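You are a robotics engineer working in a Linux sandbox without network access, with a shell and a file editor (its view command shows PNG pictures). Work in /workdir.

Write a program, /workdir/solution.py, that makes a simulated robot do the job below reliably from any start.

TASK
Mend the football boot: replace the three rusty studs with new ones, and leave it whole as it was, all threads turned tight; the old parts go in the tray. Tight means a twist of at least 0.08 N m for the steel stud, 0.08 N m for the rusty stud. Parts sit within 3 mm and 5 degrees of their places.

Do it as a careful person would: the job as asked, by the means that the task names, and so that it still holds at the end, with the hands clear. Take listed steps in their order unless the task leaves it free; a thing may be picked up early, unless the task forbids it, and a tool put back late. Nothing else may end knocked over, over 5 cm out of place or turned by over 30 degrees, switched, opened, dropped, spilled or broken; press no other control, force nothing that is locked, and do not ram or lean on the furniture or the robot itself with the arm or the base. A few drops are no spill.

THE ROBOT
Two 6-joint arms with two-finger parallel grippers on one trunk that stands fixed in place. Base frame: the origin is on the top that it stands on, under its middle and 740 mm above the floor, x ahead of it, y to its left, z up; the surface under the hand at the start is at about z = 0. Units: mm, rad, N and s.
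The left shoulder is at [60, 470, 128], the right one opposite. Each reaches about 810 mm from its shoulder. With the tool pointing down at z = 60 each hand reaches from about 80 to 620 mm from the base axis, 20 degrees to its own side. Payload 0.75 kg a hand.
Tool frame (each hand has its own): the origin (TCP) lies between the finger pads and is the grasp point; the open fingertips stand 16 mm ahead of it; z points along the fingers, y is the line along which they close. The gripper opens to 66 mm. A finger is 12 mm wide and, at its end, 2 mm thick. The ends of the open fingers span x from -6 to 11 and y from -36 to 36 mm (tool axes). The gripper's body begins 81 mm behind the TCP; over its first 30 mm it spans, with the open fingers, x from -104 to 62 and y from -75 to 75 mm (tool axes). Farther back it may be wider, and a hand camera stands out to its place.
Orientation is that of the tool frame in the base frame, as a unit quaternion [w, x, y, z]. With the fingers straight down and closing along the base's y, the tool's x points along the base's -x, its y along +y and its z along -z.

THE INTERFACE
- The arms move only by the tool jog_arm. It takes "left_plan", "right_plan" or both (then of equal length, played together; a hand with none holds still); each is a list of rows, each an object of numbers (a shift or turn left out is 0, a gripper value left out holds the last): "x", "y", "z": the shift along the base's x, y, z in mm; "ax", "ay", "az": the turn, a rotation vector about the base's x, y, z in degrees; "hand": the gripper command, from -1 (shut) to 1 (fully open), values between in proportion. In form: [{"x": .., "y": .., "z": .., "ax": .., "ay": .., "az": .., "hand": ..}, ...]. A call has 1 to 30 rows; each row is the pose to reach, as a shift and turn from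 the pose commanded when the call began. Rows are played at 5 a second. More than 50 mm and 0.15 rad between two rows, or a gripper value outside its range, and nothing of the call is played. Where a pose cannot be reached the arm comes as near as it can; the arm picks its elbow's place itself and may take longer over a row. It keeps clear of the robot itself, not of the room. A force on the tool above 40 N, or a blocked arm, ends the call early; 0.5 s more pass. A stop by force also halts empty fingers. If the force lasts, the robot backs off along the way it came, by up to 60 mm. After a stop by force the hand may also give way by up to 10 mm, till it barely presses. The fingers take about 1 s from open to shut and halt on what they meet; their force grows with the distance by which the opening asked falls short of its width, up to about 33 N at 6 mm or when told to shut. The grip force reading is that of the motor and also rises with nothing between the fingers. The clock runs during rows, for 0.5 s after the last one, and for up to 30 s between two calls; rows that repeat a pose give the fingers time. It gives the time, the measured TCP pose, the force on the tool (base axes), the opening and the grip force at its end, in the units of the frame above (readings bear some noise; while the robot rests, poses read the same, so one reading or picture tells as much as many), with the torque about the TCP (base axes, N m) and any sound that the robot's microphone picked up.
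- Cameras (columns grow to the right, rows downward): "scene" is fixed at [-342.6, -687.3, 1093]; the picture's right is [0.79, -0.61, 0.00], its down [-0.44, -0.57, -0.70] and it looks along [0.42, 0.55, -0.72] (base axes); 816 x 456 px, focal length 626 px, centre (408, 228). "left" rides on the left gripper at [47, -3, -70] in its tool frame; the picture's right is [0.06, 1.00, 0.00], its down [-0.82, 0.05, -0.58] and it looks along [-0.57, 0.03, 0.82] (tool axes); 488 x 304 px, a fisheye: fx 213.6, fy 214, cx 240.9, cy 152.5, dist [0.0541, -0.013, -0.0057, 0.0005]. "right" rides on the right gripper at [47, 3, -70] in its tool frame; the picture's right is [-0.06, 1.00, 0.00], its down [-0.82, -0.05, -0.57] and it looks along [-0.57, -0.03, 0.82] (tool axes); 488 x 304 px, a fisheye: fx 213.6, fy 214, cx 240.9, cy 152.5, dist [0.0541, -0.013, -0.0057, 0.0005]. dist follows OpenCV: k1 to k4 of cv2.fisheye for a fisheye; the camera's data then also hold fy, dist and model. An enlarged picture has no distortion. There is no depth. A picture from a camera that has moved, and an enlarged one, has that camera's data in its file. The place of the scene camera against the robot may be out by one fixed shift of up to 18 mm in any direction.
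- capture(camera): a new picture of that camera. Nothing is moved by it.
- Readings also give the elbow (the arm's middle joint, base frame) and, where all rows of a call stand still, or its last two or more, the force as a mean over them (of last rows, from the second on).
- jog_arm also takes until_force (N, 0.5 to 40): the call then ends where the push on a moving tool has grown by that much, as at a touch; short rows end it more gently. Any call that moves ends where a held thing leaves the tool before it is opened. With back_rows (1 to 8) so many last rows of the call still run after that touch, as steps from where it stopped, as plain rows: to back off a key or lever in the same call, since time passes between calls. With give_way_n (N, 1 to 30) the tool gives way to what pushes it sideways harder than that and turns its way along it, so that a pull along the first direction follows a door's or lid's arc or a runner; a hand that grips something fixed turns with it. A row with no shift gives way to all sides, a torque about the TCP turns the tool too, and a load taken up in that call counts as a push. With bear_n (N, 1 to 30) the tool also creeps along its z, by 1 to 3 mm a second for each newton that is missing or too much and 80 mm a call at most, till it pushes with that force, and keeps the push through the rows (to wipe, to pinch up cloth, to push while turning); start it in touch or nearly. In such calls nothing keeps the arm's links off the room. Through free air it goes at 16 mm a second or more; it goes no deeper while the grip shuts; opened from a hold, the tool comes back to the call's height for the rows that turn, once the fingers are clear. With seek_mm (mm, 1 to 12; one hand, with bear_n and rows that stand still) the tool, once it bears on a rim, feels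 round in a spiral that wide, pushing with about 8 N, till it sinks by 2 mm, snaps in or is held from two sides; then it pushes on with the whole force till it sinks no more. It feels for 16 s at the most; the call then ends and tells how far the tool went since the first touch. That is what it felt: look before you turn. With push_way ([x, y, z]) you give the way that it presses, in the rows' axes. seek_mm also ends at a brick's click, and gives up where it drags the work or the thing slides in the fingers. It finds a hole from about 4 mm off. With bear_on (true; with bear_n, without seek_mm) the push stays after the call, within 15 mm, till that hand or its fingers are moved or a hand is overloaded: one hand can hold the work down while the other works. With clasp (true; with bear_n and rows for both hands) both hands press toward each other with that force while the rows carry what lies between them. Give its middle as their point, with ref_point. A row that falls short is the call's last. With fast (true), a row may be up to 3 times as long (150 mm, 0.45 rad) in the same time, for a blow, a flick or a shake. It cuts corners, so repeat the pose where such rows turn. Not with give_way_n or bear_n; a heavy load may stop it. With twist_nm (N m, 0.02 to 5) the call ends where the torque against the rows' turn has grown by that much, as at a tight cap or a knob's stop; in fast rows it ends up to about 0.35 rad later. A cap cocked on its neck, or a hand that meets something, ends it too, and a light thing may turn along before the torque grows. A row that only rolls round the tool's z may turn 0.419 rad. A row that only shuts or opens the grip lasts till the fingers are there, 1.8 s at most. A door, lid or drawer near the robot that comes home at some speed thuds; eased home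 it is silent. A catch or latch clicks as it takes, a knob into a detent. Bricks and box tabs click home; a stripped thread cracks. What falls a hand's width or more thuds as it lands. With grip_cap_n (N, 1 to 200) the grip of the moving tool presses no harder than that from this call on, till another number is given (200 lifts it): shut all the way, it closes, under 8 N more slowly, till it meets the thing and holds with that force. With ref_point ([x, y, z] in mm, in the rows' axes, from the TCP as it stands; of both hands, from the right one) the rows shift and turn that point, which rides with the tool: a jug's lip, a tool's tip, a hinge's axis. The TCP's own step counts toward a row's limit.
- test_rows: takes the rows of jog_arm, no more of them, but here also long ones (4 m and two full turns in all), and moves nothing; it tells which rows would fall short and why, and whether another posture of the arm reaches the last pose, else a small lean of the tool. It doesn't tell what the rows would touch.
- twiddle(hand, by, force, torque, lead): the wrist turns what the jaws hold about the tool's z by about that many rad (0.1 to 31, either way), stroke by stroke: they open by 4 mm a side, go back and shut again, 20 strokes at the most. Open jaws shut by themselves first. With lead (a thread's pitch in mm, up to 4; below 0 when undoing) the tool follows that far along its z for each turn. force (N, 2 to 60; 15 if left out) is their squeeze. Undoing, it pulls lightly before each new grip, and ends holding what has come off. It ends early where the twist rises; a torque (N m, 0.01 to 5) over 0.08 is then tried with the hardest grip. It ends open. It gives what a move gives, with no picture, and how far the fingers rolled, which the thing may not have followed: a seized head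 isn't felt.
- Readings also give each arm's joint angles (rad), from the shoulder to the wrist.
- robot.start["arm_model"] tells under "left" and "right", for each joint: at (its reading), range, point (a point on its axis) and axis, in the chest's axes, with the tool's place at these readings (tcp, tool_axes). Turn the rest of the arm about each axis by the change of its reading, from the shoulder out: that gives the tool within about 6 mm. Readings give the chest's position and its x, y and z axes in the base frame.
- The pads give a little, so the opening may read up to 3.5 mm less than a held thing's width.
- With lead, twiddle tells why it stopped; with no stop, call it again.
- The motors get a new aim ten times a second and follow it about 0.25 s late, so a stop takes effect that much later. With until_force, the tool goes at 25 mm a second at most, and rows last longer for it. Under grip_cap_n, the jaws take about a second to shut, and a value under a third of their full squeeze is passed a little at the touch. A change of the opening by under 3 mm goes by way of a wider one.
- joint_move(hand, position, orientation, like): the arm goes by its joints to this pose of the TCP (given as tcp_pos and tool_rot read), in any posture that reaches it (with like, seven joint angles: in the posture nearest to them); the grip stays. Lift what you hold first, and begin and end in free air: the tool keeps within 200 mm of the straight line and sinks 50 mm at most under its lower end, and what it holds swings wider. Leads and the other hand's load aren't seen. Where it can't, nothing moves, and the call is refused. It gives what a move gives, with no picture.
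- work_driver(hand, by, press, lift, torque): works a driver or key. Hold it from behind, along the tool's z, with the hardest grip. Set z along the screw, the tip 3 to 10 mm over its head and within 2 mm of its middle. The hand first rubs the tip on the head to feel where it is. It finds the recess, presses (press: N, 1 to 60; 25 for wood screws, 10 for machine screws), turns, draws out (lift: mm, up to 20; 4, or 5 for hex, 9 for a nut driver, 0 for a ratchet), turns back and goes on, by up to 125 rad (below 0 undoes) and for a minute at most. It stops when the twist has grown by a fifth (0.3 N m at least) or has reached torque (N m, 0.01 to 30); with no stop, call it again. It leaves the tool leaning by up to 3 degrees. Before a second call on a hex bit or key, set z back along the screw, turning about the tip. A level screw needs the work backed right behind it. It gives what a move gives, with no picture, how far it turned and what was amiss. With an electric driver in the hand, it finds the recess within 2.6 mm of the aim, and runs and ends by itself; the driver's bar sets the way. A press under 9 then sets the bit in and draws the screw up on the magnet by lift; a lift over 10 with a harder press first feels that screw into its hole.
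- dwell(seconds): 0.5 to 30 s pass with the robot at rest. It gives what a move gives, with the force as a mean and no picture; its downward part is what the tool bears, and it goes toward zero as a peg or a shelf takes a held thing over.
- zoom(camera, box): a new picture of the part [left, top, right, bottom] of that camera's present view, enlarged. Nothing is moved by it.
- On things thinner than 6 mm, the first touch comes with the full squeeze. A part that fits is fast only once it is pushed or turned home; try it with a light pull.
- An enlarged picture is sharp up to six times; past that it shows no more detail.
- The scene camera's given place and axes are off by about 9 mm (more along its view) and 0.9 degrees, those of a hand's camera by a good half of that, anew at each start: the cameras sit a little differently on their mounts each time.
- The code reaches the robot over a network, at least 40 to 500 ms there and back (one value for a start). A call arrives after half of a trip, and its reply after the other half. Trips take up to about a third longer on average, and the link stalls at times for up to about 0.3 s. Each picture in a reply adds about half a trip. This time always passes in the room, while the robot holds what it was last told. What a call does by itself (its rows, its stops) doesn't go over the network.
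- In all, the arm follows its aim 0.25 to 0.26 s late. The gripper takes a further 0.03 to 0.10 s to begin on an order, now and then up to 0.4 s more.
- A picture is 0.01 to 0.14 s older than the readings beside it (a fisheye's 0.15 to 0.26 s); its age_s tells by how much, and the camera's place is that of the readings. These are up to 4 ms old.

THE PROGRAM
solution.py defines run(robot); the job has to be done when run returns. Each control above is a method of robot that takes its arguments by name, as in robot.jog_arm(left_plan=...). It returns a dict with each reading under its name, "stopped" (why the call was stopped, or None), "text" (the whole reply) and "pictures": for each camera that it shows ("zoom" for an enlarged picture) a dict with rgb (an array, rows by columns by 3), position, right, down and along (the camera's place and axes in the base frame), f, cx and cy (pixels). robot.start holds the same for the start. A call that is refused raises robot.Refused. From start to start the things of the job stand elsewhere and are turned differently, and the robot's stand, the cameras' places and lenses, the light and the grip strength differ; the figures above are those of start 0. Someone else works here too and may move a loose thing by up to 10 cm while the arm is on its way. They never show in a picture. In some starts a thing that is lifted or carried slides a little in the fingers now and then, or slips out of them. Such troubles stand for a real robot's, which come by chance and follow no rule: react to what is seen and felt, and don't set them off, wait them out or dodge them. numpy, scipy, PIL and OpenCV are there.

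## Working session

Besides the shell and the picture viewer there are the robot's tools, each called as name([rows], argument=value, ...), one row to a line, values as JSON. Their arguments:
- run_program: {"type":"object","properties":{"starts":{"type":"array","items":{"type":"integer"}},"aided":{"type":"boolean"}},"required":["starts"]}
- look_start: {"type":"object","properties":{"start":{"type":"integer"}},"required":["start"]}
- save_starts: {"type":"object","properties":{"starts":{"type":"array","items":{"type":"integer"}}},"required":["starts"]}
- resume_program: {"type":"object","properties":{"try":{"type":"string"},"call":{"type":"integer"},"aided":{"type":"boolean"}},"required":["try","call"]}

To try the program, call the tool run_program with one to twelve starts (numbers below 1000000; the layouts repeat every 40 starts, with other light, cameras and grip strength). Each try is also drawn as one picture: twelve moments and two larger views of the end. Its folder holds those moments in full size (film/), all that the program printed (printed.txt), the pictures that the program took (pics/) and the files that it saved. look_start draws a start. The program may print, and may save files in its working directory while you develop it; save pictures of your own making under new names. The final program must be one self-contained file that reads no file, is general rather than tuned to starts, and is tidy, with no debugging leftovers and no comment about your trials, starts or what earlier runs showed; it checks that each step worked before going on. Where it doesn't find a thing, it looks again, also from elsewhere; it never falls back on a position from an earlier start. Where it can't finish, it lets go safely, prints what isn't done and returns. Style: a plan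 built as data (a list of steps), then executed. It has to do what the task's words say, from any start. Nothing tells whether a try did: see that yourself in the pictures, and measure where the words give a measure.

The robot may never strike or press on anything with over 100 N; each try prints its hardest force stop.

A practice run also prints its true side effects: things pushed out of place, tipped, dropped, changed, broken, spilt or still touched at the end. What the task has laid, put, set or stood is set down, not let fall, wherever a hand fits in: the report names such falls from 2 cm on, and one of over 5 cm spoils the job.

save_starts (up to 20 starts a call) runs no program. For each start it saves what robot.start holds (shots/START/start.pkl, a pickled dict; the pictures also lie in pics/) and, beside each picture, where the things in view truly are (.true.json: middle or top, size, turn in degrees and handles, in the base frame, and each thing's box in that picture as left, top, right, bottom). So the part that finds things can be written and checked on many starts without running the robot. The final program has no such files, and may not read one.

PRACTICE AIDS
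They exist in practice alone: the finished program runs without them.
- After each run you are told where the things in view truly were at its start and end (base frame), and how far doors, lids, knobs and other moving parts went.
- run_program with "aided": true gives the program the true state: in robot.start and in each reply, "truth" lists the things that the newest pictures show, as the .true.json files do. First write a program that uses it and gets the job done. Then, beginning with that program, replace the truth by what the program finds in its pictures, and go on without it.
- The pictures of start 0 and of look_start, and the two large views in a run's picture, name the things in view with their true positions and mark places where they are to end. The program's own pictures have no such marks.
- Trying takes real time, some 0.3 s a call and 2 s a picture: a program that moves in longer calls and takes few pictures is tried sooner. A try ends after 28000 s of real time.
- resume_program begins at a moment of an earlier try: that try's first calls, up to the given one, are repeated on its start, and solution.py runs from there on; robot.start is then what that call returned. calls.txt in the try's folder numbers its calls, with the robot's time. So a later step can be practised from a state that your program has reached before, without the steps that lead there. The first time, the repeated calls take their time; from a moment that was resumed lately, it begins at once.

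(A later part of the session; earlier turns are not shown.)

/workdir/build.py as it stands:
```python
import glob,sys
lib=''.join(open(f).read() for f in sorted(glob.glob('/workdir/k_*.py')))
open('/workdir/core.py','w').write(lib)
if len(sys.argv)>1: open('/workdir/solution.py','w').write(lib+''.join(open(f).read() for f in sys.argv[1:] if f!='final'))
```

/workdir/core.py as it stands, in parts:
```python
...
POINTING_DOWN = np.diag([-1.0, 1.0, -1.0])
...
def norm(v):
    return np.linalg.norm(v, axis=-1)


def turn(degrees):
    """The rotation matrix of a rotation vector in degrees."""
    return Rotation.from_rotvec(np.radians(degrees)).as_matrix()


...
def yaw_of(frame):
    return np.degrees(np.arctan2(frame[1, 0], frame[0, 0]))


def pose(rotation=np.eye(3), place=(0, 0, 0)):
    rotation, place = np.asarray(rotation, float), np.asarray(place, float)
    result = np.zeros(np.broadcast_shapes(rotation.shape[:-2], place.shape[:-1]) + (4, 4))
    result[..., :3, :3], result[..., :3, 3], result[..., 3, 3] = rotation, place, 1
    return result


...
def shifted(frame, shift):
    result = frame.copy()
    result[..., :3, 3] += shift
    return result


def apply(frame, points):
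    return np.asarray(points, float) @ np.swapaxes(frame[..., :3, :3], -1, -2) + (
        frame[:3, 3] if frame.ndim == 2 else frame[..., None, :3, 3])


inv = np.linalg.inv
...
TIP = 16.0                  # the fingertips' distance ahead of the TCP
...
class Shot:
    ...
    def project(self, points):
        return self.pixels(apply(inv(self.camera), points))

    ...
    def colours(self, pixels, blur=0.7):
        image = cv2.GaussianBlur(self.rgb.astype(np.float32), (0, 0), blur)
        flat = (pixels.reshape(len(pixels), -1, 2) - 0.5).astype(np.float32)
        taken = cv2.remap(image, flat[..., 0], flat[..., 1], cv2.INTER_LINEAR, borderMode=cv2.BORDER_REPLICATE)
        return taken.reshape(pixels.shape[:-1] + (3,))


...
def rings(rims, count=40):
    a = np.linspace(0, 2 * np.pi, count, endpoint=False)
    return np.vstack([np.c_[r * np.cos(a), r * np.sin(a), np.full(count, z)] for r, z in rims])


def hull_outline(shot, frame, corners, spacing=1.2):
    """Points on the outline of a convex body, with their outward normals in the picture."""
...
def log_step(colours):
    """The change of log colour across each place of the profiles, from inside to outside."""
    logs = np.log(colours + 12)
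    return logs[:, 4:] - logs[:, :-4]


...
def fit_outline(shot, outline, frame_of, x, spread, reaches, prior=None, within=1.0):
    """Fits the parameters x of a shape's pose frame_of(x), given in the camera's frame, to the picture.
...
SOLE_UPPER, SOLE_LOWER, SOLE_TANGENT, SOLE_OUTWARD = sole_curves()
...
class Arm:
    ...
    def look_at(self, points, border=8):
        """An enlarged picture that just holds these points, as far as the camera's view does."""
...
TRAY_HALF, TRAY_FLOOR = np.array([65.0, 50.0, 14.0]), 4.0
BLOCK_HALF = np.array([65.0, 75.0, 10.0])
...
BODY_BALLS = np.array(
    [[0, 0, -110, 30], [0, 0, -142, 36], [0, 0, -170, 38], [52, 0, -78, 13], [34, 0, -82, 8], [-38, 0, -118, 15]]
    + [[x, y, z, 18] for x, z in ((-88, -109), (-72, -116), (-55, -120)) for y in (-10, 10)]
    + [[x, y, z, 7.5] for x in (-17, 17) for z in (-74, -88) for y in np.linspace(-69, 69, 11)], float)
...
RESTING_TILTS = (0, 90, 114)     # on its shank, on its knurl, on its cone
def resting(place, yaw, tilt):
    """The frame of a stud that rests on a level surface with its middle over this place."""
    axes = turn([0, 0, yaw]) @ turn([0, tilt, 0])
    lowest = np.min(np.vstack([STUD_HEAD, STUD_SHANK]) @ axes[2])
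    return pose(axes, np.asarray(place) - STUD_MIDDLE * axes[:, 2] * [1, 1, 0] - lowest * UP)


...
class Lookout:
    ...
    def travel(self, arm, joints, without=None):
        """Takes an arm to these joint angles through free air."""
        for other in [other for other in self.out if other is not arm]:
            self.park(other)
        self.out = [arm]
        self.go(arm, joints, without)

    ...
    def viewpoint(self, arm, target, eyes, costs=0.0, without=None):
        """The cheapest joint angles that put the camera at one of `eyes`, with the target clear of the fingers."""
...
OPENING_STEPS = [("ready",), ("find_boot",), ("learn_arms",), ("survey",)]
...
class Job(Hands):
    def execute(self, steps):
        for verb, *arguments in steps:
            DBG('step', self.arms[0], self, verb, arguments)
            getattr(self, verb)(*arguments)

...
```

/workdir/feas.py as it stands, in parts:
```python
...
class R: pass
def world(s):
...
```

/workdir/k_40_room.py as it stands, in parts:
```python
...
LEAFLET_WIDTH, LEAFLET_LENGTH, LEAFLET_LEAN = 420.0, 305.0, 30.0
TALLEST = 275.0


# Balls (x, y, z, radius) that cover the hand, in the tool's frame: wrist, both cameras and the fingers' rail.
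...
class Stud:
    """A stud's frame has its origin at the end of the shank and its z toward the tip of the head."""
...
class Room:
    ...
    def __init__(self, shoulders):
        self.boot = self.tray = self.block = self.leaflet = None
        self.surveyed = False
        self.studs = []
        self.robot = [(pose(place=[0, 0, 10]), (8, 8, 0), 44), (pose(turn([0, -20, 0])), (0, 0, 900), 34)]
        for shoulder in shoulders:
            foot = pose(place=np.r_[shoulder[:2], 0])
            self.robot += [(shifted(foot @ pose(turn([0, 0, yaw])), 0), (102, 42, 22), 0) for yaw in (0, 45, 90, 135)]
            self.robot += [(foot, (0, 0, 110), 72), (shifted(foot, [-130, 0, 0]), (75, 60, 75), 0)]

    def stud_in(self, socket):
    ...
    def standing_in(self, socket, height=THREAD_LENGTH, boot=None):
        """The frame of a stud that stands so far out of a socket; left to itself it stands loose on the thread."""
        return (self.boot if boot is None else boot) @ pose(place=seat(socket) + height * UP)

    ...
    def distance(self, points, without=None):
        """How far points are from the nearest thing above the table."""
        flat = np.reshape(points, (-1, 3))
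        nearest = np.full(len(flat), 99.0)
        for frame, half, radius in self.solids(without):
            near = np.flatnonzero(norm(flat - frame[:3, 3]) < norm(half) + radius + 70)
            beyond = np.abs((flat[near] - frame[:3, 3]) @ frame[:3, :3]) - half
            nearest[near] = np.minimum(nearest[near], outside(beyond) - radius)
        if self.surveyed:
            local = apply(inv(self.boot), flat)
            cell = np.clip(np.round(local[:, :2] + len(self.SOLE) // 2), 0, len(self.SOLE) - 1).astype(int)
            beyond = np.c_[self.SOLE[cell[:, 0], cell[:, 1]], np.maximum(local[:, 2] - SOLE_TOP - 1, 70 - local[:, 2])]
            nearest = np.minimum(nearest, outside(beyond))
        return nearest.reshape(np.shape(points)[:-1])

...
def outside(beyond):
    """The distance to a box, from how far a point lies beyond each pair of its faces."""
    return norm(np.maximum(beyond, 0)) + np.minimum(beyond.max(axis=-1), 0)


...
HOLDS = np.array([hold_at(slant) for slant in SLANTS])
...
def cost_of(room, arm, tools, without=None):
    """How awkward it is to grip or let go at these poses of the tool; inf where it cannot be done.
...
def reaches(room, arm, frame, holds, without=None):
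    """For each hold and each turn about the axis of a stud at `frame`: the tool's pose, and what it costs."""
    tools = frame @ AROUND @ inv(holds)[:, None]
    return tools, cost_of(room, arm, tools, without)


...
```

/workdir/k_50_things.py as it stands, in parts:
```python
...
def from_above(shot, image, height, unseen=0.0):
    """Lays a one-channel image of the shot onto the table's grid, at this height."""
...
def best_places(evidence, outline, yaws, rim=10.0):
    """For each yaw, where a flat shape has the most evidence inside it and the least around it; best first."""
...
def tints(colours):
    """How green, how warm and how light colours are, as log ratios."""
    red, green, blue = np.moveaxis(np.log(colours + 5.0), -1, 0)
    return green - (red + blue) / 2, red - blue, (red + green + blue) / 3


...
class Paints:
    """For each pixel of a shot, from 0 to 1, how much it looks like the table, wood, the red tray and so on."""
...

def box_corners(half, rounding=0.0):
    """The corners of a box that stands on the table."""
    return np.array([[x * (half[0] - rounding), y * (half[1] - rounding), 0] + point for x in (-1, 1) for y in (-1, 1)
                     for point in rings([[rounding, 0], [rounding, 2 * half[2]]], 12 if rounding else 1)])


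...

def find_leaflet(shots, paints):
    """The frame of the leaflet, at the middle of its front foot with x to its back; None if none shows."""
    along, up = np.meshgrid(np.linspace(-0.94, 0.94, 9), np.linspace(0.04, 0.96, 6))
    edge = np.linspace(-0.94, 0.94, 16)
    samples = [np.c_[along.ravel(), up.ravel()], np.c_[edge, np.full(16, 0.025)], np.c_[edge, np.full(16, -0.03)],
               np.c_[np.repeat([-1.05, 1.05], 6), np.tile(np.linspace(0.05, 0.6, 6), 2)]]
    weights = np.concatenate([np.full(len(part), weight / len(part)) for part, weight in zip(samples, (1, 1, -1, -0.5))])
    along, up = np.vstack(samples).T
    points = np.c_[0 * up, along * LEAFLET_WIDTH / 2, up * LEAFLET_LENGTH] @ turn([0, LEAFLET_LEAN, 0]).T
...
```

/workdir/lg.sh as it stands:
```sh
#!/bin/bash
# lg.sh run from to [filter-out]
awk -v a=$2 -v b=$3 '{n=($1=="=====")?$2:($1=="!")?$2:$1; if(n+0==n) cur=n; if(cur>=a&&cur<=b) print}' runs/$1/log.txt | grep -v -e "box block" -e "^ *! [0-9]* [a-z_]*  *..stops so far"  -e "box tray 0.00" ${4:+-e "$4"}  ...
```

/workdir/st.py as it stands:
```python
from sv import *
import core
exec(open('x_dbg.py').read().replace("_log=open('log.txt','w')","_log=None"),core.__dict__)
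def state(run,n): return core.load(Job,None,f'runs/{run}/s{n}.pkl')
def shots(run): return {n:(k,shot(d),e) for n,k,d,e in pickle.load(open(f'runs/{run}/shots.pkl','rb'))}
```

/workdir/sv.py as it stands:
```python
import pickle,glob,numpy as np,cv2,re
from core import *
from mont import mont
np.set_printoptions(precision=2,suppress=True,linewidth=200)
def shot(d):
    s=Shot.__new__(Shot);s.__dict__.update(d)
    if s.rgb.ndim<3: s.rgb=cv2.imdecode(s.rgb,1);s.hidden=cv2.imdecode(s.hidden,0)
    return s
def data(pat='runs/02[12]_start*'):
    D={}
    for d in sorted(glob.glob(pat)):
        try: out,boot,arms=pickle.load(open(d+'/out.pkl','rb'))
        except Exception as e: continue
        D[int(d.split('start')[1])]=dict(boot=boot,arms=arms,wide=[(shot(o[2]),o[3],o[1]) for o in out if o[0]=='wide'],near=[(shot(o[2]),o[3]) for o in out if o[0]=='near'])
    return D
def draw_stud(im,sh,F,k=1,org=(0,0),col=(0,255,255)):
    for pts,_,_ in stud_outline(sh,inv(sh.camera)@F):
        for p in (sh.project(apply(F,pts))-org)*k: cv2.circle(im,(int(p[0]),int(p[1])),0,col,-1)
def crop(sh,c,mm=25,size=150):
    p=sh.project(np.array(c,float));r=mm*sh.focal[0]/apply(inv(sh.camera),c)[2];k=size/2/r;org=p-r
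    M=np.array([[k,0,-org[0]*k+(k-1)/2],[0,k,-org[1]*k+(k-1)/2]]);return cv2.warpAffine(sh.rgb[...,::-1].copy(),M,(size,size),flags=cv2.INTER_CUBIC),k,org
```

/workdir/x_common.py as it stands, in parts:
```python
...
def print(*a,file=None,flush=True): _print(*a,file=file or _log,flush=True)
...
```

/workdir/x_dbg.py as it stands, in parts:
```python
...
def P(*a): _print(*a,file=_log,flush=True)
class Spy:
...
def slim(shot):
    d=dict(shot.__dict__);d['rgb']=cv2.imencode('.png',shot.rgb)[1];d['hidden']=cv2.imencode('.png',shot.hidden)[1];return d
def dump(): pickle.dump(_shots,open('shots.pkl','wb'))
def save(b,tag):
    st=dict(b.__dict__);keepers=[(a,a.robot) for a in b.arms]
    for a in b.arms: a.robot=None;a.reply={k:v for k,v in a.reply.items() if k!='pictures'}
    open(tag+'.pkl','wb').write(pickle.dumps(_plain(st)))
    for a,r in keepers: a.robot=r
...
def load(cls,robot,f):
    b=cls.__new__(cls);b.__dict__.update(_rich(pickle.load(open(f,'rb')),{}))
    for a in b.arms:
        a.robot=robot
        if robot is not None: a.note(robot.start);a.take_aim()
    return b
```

```bash
cd /workdir && python3 - <<'E'
s=open('k_40_room.py').read()
s=s.replace('''        for shoulder in shoulders:
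            foot = pose(place=np.r_[shoulder[:2], 0])
            self.robot += [(shifted(foot @ pose(turn([0, 0, yaw])), 0), (102, 42, 22), 0) for yaw in (0, 45, 90, 135)]
            self.robot += [(foot, (0, 0, 110), 72), (shifted(foot, [-130, 0, 0]), (75, 60, 75), 0)]
''','''        self.feet = [shoulder * [1, 1, 0] for shoulder in shoulders]
        for foot in self.feet:
            self.robot += [(pose(place=foot), (0, 0, 110), 72), (pose(place=foot - [130, 0, 0]), (75, 60, 75), 0)]
''')
s=s.replace('''        if self.surveyed:
            local = apply(inv(self.boot), flat)''','''        for foot in self.feet:
            nearest = np.minimum(nearest, outside(np.c_[norm(flat[:, :2] - foot[:2]), flat[:, 2]] - KEEP_OUT))
        if self.surveyed:
            local = apply(inv(self.boot), flat)''')
s=s.replace("TALLEST = 275.0\n","TALLEST = 275.0\nKEEP_OUT = (114.0, 82.0)     # the radius and height about an arm's foot that the robot keeps its hands out of\n")
open('k_40_room.py','w').write(s)
E
python3 build.py; nproc; cat > rs.py <<'E'
from feas import *
from multiprocessing import Pool
import os
ROUGH=np.array([turn([0,0,h])@turn([0,l,0])@turn([s,0,0])@POINTING_DOWN for l in (-45,-30,-15,0,15,30,45,58) for s in (-12,0,12) for h in range(0,360,15)])
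def rough(room,arm,stud):
    tools=pose(ROUGH,stud.middle*[1,1,0]+[0,0,5]-ROUGH@[3,0,TIP])
    return cost_of(room,arm,tools,stud)
def one(s):
    rng=np.random.default_rng(s);arms,room,loose=world(s);room.block=room.boot@pose(place=[20,-275,0]);res=[]
    room.studs=[Stud(room.standing_in(k,5*(k in(1,2,5))),False,k) for k in range(6)]
    sock=np.min([[reaches(room,a,room.studs[k].frame,HOLDS,room.studs[k])[1].min(1) for a in arms] for k in (1,2,5)],axis=0)
    for t in loose:
        cases=[(0,np.array(t['centre'][:2]),min(RESTING_TILTS,key=lambda a:abs(a-t['tilt'])))]*(1 if t['tilt']==0 else 4)
        while sum(c[0] for c in cases)<5:
            a=rng.uniform(0,6.3);p=np.array(t['centre'][:2])+rng.uniform(50,100)*np.array([np.cos(a),np.sin(a)])
            if room.distance(np.r_[p,10])>14: cases.append((1,p,rng.choice([0,90,114])))
        for moved,p,tilt in cases:
            st=Stud(resting(np.r_[p,0],rng.uniform(0,360),tilt),False)
            c=np.array([reaches(room,a,st.frame,HOLDS)[1].min(1) for a in arms]);best=(c+sock).min()
            r=min(rough(room,a,st).min() for a in arms) if best>12 else 0
            res.append((s,moved,*p,tilt,yaw_of(st.frame),c.min(),best,r,*(p-room.boot[:2,3])))
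    return res
if __name__=='__main__':
    t=time.time();R=np.array(sum(Pool(os.cpu_count()).map(one,range(40)),[]));print(time.time()-t);np.save('rs.npy',R)
    for m in (0,1):
        X=R[R[:,1]==m];print(m,len(X),'no route',np.isinf(X[:,7]).sum(),'no grip',np.isinf(X[:,6]).sum(),'no rough',(np.isinf(X[:,7])&np.isinf(X[:,8])).sum(),'tight',(X[:,7]>12).sum())
    print(R[(R[:,1]==0)&(R[:,7]>11)]);print(R[(R[:,1]==1)&np.isinf(R[:,7])&np.isinf(R[:,8])])
E
OMP_NUM_THREADS=1 timeout 570 python3 rs.py
```

```text
2
165.5759449005127
0 153 no route 13 no grip 9 no rough 1 tight 20
1 585 no route 113 no grip 81 no rough 24 tight 136
[[   1.     0.   165.  -383.    90.   -88.9    inf    inf    2.   -75.  -348. ]
 [   1.     0.   165.  -383.    90.   -64.9    inf    inf    2.   -75.  -348. ]
 [   1.     0.   165.  -383.    90.  -114.     6.3    inf    2.   -75.  -348. ]
 [  10.     0.    95.  -272.   114.   131.3    1.5   25.1    1.5  -95.  -287. ]
 [  13.     0.   306.    62.     0.   147.1    inf    inf    3.6   66.    97. ]
 [  15.     0.   405.  -252.   114.   -91.1    2.4   25.8    1.5  115.  -267. ]
 [  15.     0.   405.  -252.   114.  -118.1    3.    26.     1.5  115.  -267. ]
 [  15.     0.   405.  -252.   114.   -86.3    2.4   26.2    1.5  115.  -267. ]
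 [  19.     0.   237.  -124.     0.   -29.6    inf    inf    6.2   47.  -189. ]
 [  22.     0.   172.    97.   114.   149.3    inf    inf    2.4  -68.    32. ]
 [  22.     0.   172.    97.   114.   -39.7    6.8    inf    2.4  -68.    32. ]
 [  22.     0.   172.    97.   114.  -112.6    inf    inf    2.4  -68.    32. ]
 [  22.     0.   172.    97.   114.  -156.     inf    inf    2.4  -68.    32. ]
 [  26.     0.   282.   -72.     0.    78.5    inf    inf    inf   -8.  -187. ]
 [  27.     0.   428.  -312.   114.   172.6    1.5    inf    1.5  138.  -227. ]
 [  27.     0.   428.  -312.   114.   179.2    1.5    inf    1.5  138.  -227. ]
 [  29.     0.   212.  -362.    90.  -152.1    4.1   26.3    1.5   22.  -377. ]
 [  31.     0.   295.  -110.    90.   -17.1    6.6   17.5    2.    55.  -175. ]
 [  31.     0.   295.  -110.    90.    30.1    inf    inf    2.    55.  -175. ]
 [  31.     0.   295.  -110.    90.   -10.7    6.6   17.5    2.    55.  -175. ]
 [  32.     0.   407.  -193.   114.  -119.3    2.1   11.8    0.   117.  -258. ]]
[[   0.     1.   286.7  -34.7    0.    -1.     inf    inf    inf   96.7  -49.7]
 [   0.     1.   222.8  -50.4   90.    -6.9    inf    inf    inf   32.8  -65.4]
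 [   4.     1.   190.  -106.5    0.   -69.5    inf    inf    inf   -0.  -121.5]
 [   8.     1.   252.2   52.2    0.   142.1    inf    inf    inf   12.2  -62.8]
 [   9.     1.   230.5  -90.8  114.    80.4    inf    inf    inf   -9.5  -55.8]
 [  12.     1.   282.1  -45.7    0.   168.5    inf    inf    inf   -7.9  -60.7]
 [  12.     1.   311.8  -82.     0.   -26.1    inf    inf    inf   21.8  -97. ]
 [  12.     1.   292.9  -60.1   90.    93.2    inf    inf    inf    2.9  -75.1]
 [  13.     1.   235.5 -219.5  114.   165.     inf    inf    inf   -4.5 -184.5]
 [  14.     1.   296.9 -107.5  114.   141.     inf    inf    inf    6.9 -122.5]
 [  14.     1.   313.1  -78.6    0.  -161.5    inf    inf    inf   23.1  -93.6]
 [  15.     1.   261.   -60.7  114.   179.2    inf    inf    inf  -29.   -75.7]
 [  15.     1.   274.1  -72.2   90.    72.3    inf    inf    inf  -15.9  -87.2]
 [  21.     1.   205.4  -87.7   90.     4.3    inf    inf    inf  -34.6  -52.7]
 [  22.     1.   234.1    0.6  114.    57.4    inf    inf    inf   -5.9  -64.4]
 [  25.     1.   195.4   61.   114.  -121.7    inf    inf    inf    5.4  -54. ]
 [  26.     1.   289.8   14.6  114.   -20.6    inf    inf    inf   -0.2 -100.4]
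 [  30.     1.   261.7 -220.     0.   -74.2    inf    inf    inf   21.7 -185. ]
 [  36.     1.   262.3 -108.5   90.   -28.8    inf    inf    inf   72.3 -123.5]
 [  36.     1.   274.5 -120.1    0.     7.7    inf    inf    inf   84.5 -135.1]
 [  36.     1.   246.  -109.4   90.   165.8    inf    inf    inf   56.  -124.4]
 [  36.     1.   256.4 -101.6   90.  -158.3    inf    inf    inf   66.4 -116.6]
 [  37.     1.   209.6    3.8    0.   101.7    inf    inf    inf  -30.4  -61.2]
 [  39.     1.   364.7 -129.6  114.  -150.     inf    inf    inf   74.7  -94.6]]
```

```bash
cd /workdir && cat > x_7.py <<'E'
def run(robot):
    robot=Spy(robot)
    b=Job(robot);b.execute(OPENING_STEPS);r,l=b.arms;out=[];room=b.room
    for arm,tgt,eye in ((r,(0,-60,100),(-190,-90,110)),(r,(0,-60,100),(-60,-290,110)),(l,(0,40,90),(-180,90,110)),(l,(0,60,90),(0,270,100)),(l,(0,60,90),(120,230,100))):
        tgt=apply(room.boot,tgt);shifts=np.stack(np.meshgrid(*[np.arange(-45,46,15)]*2,[-20,0,25,50]),axis=-1).reshape(-1,3);tgt2=tgt.copy()
        room.in_sight=lambda eyes,*a:np.ones(len(eyes),bool)
        q=b.viewpoint(arm,tgt,apply(room.boot,eye)+shifts,norm(shifts)/20)
        if q is None: P('none',eye);continue
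        try: b.travel(arm,q)
        except Trouble as t: P(t);continue
        sh=arm.look_at(apply(room.boot,np.vstack([SOLE_UPPER,SOLE_UPPER*[1,1,0]])),0);out.append((slim(sh),room.boot));P(apply(inv(room.boot),sh.camera[:3,3]))
    pickle.dump(out,open('out.pkl','wb'))
E
python3 build.py x_dbg.py x_7.py
```

```text
(no output)
```

run_program(starts=[3])

```text
start 3: the program ran to its end; ended at 154 s after 66 calls; force stops 0; side effects: none; picture: runs/032_start3/film.png
truly, at the start (base frame, mm): steel stud middle [269.0, 110.0, 164.0], turned -90.0 degrees; steel stud middle [409.0, -55.0, 13.0], turned 55.0 degrees; steel stud middle [216.0, -61.0, 13.0], turned -85.0 degrees; steel stud middle [318.0, -25.0, 164.0], turned -90.0 degrees; steel stud middle [268.0, -80.0, 164.0], turned -90.0 degrees; steel stud middle [246.0, -370.0, 13.0], turned 126.0 degrees; rusty stud middle [311.0, 110.0, 164.0], turned -90.0 degrees; rusty stud middle [263.0, -25.0, 164.0], turned -90.0 degrees; rusty stud middle [317.0, -80.0, 164.0], turned -90.0 degrees; scrap tray top [153.0, 101.0, 4.0], turned -153.0 degrees; tray middle [153.0, 101.0, 14.0], turned -153.0 degrees; leaflet middle [570.0, -188.0, 133.0], turned -88.0 degrees
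truly, at the end (base frame, mm): steel stud middle [269.0, 110.0, 164.0], turned -90.0 degrees; steel stud middle [409.0, -55.0, 13.0], turned 55.0 degrees; steel stud middle [216.0, -61.0, 13.0], turned -85.0 degrees; steel stud middle [318.0, -25.0, 164.0], turned -90.0 degrees; steel stud middle [268.0, -80.0, 164.0], turned -90.0 degrees; steel stud middle [246.0, -370.0, 13.0], turned 126.0 degrees; rusty stud middle [311.0, 110.0, 164.0], turned -90.0 degrees; rusty stud middle [263.0, -25.0, 164.0], turned -90.0 degrees; rusty stud middle [317.0, -80.0, 164.0], turned -90.0 degrees; scrap tray top [153.0, 101.0, 4.0], turned -153.0 degrees; tray middle [153.0, 101.0, 14.0], turned -153.0 degrees; leaflet middle [570.0, -188.0, 133.0], turned -88.0 degrees
```

```bash
cd /workdir && tail -n 5 runs/032_start3/log.txt | cut -c1-200; cat > t10.py <<'E'
from st import *
out=pickle.load(open('runs/032_start3/out.pkl','rb'))
def rect(i,k=2.0):
    d,boot=out[i];sh=shot(d);e=apply(inv(boot),sh.camera[:3,3]);axis=0 if abs(e[0])>abs(e[1])*.8 else 1;lo=-160
    u,z=np.meshgrid(np.arange(lo,160,1/k),np.arange(190,-20,-1/k))
    p=np.zeros(u.shape+(3,));p[...,1-axis]=u;p[...,2]=z;p[...,axis]=0 if axis==0 else np.sign(e[1])*80
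    at=(sh.project(apply(boot,p))-.5).astype(np.float32)
    im=cv2.remap((255*(sh.rgb[...,::-1]/255.)**.6).astype(np.uint8),at[...,0],at[...,1],cv2.INTER_CUBIC);ov=im.copy()
    for g in range(-200,200,20):
        cv2.line(ov,(int((g-lo)*k),0),(int((g-lo)*k),999),(0,255,255));cv2.line(ov,(0,int((190-g)*k)),(999,int((190-g)*k)),(0,255,255))
    im=cv2.addWeighted(im,.75,ov,.25,0)
    for g in range(-200,200,20):
        cv2.putText(im,str(g),(int((g-lo)*k)-8,10),0,.35,(0,0,255));cv2.putText(im,str(g),(0,int((190-g)*k)+3),0,.35,(0,0,255))
    cv2.putText(im,str(e.round()),(40,30),0,.5,(255,0,0))
    return im
ims=[rect(i) for i in range(len(out))];ims+=[ims[0]*0]*(len(ims)%2)
cv2.imwrite('v/h0.png',np.vstack([np.hstack(ims[i:i+2]) for i in range(0,len(ims),2)]))
E
python3 t10.py
```

```text
[-188.7  -92.4  107.6]
[ -59.1 -291.4  109.6]
[-181.3   89.   109.8]
[ -0.6 271.1 100.4]
[120.2 231.9  98.7]
```

View /workdir/v/h0.png

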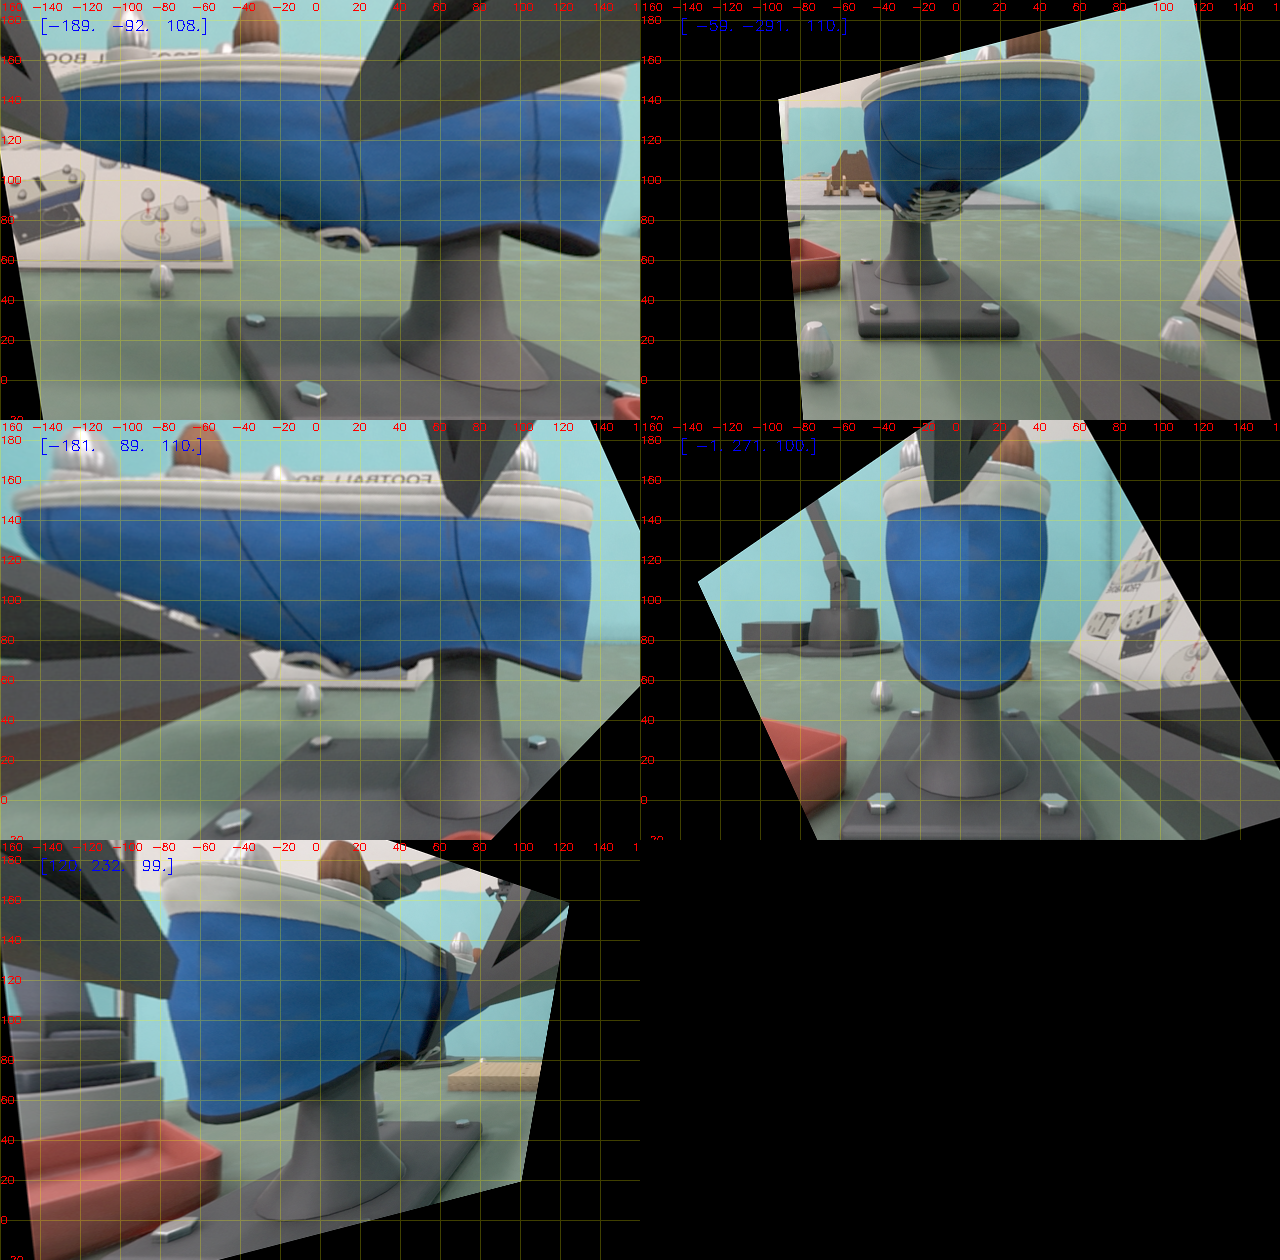

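```bash
cd /workdir
./lg.sh 028_start1 236 262; ./lg.sh 028_start1 320 420 wide | head -50
```

```text
240 t475 r at pulled [ 1.8 -0. 9.1] w 17.4 F [-0.6 0.2 -2.3] Mz 0.02 [('r', [269, -130, 178], -11, 0)]
242 t476 r held #47 0.86 [ 263.8 -129.8 199. ] tilt 0.1 band [ 0.9 -0.4 12. ] slant 0.2 side -0.5 [('r', [268, -130, 200], -11, 0)]
===== 242 t476 r step put_in r 2
245 t485 r held #48 0.88 [209.3 -74.5 198.8] tilt 0.2 band [ 1. -0.3 11.8] slant 0.2 side -0.5 [('r', [213, -74, 199], 129, 0)]
246 t485 r fix #49 0.89 [-0. -0.5 0.1 -0.2 0.2 -0.1]
248 t487 r held #50 0.88 [209. -75.1 182.9] tilt 0.1 band [ 1. -0.3 11.8] slant 0.2 side -0.5 [('r', [213, -75, 183], 129, 0)]
249 t487 r fix #51 0.84 [-0.1 -0.3 -0.2 -0. 0.2 0.2]
252 t491 r at above [ 0.2 0.7 -0.2] w 17.4 F [ 0.3 0.4 -0.8] Mz -0.02 [('r', [213, -74, 173], 129, 0)]
 ! 253 jog_arm stopped in row 3 (right hand): the force on the tool passed its limit at 40 N (the readings are from after the stop); the commanded pose is now the measured one
253 t493 r at pressed [ 0.9 -0.4 -0.3] w 17.4 F [ 0.4 -1.4 -2.5] Mz 0.02 [('r', [213, -75, 169], 132, 0)]
256 t496 r yield [1.4 0.9 5.9]
256 t496 r off [-0.2 -0.8 5.7]
259 t498 r held #52 0.86 [206.9 -77.4 204.8] tilt 1.4 band [ 1.4 -0.3 12. ] slant 0.5 side -0.5 [('r', [211, -77, 205], 132, 1)]
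260 t498 r fix #53 0.85 [ 0.2 -0.1 0.2 -0. -0.1 -0.1]
262 t501 r held #54 0.87 [208.4 -75.3 182.3] tilt 0.1 band [ 1.5 -0.3 11.9] slant 0.5 side -0.5 [('r', [213, -74, 182], 132, 0)]
321 t588 r at pulled [ 0.1 -0.6 8.3] w 17.3 F [-0.5 -0.1 -2. ] Mz 0.02 [('s', [124, -188, 22], 91, 1)]
323 t589 r held #72 0.77 [ 120.8 -187.8 42.5] tilt 0.2 band [ 1.2 -0.6 11.2] slant -0.3 side 0.2 [('s', [124, -187, 43], 91, 1)]
===== 323 t589 r step put_in r 1
326 t596 r held #73 0.77 [ 262.5 -129.9 197.1] tilt 0.2 band [ 0.8 -0.6 11.7] slant -0.3 side 0.2 [('s', [267, -129, 198], -48, 1)]
327 t596 r fix #74 0.84 [ 0.5 1.4 0.5 0.1 -0.5 -0.2]
329 t599 r held #75 0.81 [ 261.1 -130. 180.3] tilt 0.6 band [ 0.7 -0.6 11.9] slant -0.3 side 0.2 [('s', [264, -130, 181], -48, 1)]
330 t599 r fix #76 0.82 [-0.8 -0.6 -0.1 0. -0.3 -0. ]
331 t601 r at above [-0.5 0.6 -0.3] w 17.3 F [-0.2 0.5 1.7] Mz -0.02 [('s', [266, -129, 173], -48, 1)]
332 t602 r at pressed [-0.2 -0.1 -0.6] w 17.3 F [-1.2 -1.9 11.8] Mz -0.01 [('s', [267, -130, 169], -49, 0)]
335 t606 r yield [0.2 0.1 0.1]
335 t606 r off [ 0. -0.1 -0.8]
337 t608 r at released [0. 0. 0.] w 31.7 F [1.5 1.3 1. ] Mz 0.01 [('s', [267, -130, 169], -49, 0)]
===== 338 t610 r step screw_in r 1
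342 t619 r fix #77 0.91 [ 0.6 0.2 0.2 -0. 0.2 0.1]
 ! 389 jog_arm stopped in row 14 (right hand): the torque grew by the amount asked; the commanded pose is now the measured one ['stops so far: 1, the hardest at 40 N']
389 t707 r at rolled [ 0.2 1.1 -2.5] w 17.7 F [-0.4 0.5 0.3] Mz 0.04 [('s', [267, -130, 164], -38, 0)]
396 t719 r at rolled [-0.5 1. 0.9] w 17.0 F [ 1.9 2.9 -0.2] Mz -0.22 [('s', [267, -130, 164], -61, 0)]
400 t723 r fix #78 0.93 [-0. -0.2 0.6 -0.1 -0. 0. ]
401 t723 r stud #79 0.85 [ 263. -129.8 163.6] tilt 0.1 [('s', [267, -130, 164], -61, 0)]
401 t723 r height [ 0.2 -0.1 0.2]
===== 401 t723 r step pick r [ 223. -222. 14.] -20
405 t735 r stud #80 0.97 [ 220.3 -223.2 14. ] tilt 0.1 [('s', [224, -223, 13], 12, 0)]
407 t737 r stud #81 0.93 [ 220.5 -223. 13.9] tilt 0.1 [('s', [224, -223, 13], 12, 0)]
 ! 408 jog_arm stopped in row 3 (right hand): the force on the tool passed its limit at 46 N (the readings are from after the stop); the commanded pose is now the measured one
 ! 409 jog_arm stopped in row 1 (right hand): the force on the tool passed its limit at 50 N (the readings are from after the stop); the commanded pose is now the measured one
409 t741 r at before grip [ 3.5 -3.2 9.1] w 35.2 F [-1.6 -3. 7.5] Mz 0.05 [('s', [224, -223, 13], 12, 0)]
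411 t744 r at pulled [ 1.1 1.4 12.3] w 16.8 F [-0.4 0.1 -2.6] Mz 0.01 [('s', [229, -221, 25], 13, 6)]
413 t745 r held #82 0.65 [ 225.6 -220.5 46.5] tilt 0.9 band [ 1. -0.5 20.4] slant -20.5 side 0.8 [('s', [229, -221, 46], 13, 6)]
===== 413 t745 r step put_in r 5
417 t758 r held #83 0.71 [255.8 61.8 201.8] tilt 0.8 band [ 1.1 1.2 20.8] slant -20.4 side 0.8 [('s', [261, 63, 202], -63, 6)]
418 t758 r fix #84 0.91 [-0.5 -0.2 0.4 0.2 0.1 0. ]
420 t760 r held #85 0.70 [255.5 62.7 185.9] tilt 0.9 band [ 0.7 1.2 21.4] slant -20.4 side 0.8 [('s', [262, 64, 185], -63, 6)]
```

```bash
cd /workdir && python3 - <<'E'
s=open('k_50_things.py').read()
a=s.index('def box_corners');b=s.index('def find_leaflet')
s=s[:a]+'''def box_corners(half, rounding, heights):
    return np.array([[x * (half[0] - rounding), y * (half[1] - rounding), 0] + point for x in (-1, 1) for y in (-1, 1)
                     for point in rings([[rounding, height] for height in heights], 12 if rounding else 1)])


def warmer_inside(colours):
    warm = tints(colours)[1]
    return (warm[:, :-4] - warm[:, 4:]) / 0.15


def redder_inside(colours):
    return -log_step(colours[..., 0]) / 0.15


# For each box: its half sizes, the corners of what shows clearly of it, and how that stands out.
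BOXES = {"tray": (TRAY_HALF, box_corners(TRAY_HALF, 12, (0, 2 * TRAY_HALF[2])), warmer_inside),
         "block": (BLOCK_HALF, box_corners(BLOCK_HALF, 0, (2 * BLOCK_HALF[2],)), redder_inside)}


def find_box(shot, paint, half, corners, measure):
    """How sure it is, from 0 to 1, that a box of this paint shows, and its frame."""
    outline = half[:2] * [[1, 1], [1, -1], [-1, -1], [-1, 1]]
    score, guess = best_places(from_above(shot, paint, 1.5 * half[2]), outline, range(0, 180, 10))[0]
    if score < 0.3:
        return 0.0, None
    pixel = norm(shot.camera[:3, 3] - guess[:3, 3]) / shot.focal[0]
    x, share, _ = fit_outline(shot, lambda frame: [(*hull_outline(shot, frame, corners, 4), measure)],
                              lambda x: inv(shot.camera) @ guess @ pose(turn([0, 0, x[3]]), x[:3]),
                              np.zeros(4), [10, 10, 1.5, 8], np.maximum(np.array([12, 6, 3, 2]) / pixel, 2),
                              within=max(1.0, 0.8 / pixel))
    return score * share, guess @ pose(turn([0, 0, x[3]]), x[:3])


'''+s[b:]
open('k_50_things.py','w').write(s)
E
python3 build.py; cat > t10.py <<'E'
from st import *
np.set_printoptions(precision=1,suppress=True)
for run in ('028_start1','028_start2','028_start13','028_start19','028_start22','028_start31'):
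    S=shots(run);n=sorted(int(f.split('/s')[-1][:-4]) for f in glob.glob(f'runs/{run}/s[0-9]*.pkl'))[0];b=state(run,n);print(run);k0=0
    for n,(k,sh,e) in S.items():
        if k!='wide': continue
        k0+=1
        if k0>8: break
        p=Paints(sh,b.arms[0].table_tint)
        s,f=find_box(sh,p.wood,*BOXES['block'])
        if s>.2: print('  block',n,'%.2f'%s,apply(inv(b.room.boot),f[:3,3])-[20,-275,0],'%.1f'%yaw_of(inv(b.room.boot)@f))
        s,f=find_box(sh,p.red,*BOXES['tray'])
        if s>.2: print('  tray',n,'%.2f'%s,f[:3,3]-b.room.boot[:3,3]-(np.array([t['centre'] for t in e['truth'] if t['name']=='tray'][0])*[1,1,0]-np.round((b.room.boot[:3,3]-[40,15,0])/50)*50-[40,15,0]))
E
python3 t10.py
```

```text
028_start1
  tray 9 0.90 [-1.   1.   1.5]
  tray 10 0.76 [0.4 0.4 1.5]
  block 11 0.78 [-0.1 -2.8  1.9] 0.1
  tray 11 0.30 [-3.   0.8 -1. ]
  block 13 0.80 [0.6 1.5 2.2] -0.2
  block 18 0.62 [-1.   2.1  2.1] -0.1
  block 19 0.89 [-0.3 -1.4  1.7] -0.1
  block 20 0.92 [-1.7 -1.   1.7] -0.1
  tray 25 0.89 [-1.  -0.7  2.2]
028_start2
  tray 9 0.79 [ 0.8 -0.9 -1.1]
  tray 10 0.59 [-1.  -1.2 -3.4]
  block 11 0.83 [-0.1  0.5  1.4] -0.2
  block 14 0.78 [0.5 0.4 2.3] -0.2
  block 16 0.78 [-1.1 -1.8  1.8] -0.3
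  block 18 0.92 [ 0.6 -2.4  1.3] -0.1
  block 19 0.94 [-4.3 -3.9 -0.7] -0.1
  tray 22 0.89 [ 0.1 -1.5  1.8]
028_start13
  tray 9 0.92 [-3.8 -3.3  2.6]
  tray 11 0.62 [-3.2  0.4 -0.5]
  block 12 0.82 [1.5 1.2 0.7] -0.1
  block 15 0.79 [-0.6  2.   1.2] -0.1
  block 19 0.65 [-0.2  1.9  2.1] -0.3
  block 20 0.90 [-0.3  0.3  1.5] -0.1
  block 21 0.93 [-1.3 -0.1  1.5] 0.1
  tray 26 0.79 [-0.   1.6 -2.5]
028_start19
  tray 9 0.55 [-1.3  3.2 -2.7]
  tray 10 0.69 [-2.7  4.5  2.3]
  block 11 0.81 [ 2.3 -0.2  2.3] 0.3
  tray 11 0.31 [-6.3 -5.2  0.3]
  block 18 0.91 [-1.1 -0.5  3.3] 0.1
  block 20 0.87 [ 0.4 -4.   2.7] -0.1
  block 22 0.63 [-5.8 -7.5  0.1] -0.2
  tray 25 0.91 [-4.5  1.5  2.6]
028_start22
  tray 9 0.85 [ 0.8 -1.3 -2.2]
  tray 12 0.63 [-0.   3.  -2.6]
  block 14 0.82 [-0.8 -0.2  2.1] -0.2
  block 16 0.88 [-1.3  1.7  3. ] -0.0
  block 17 0.88 [-2.7 -3.2  1.2] 0.1
  block 18 0.92 [-5.3 -2.2 -0.4] 0.3
  tray 21 0.79 [ 2.7  3.1 -2.2]
028_start31
  tray 10 0.84 [ 2.1 -2.4 -2. ]
  block 12 0.82 [0.6 1.9 2. ] -0.2
  tray 12 0.54 [1.5 6.2 0. ]
  block 17 0.90 [-0.1  1.4  2.8] -0.1
  block 18 0.87 [1.6 1.9 2.4] 0.1
  block 19 0.86 [0.9 2.4 3. ] 0.2
  tray 24 0.90 [ 2.8 -0.9  2.7]
```

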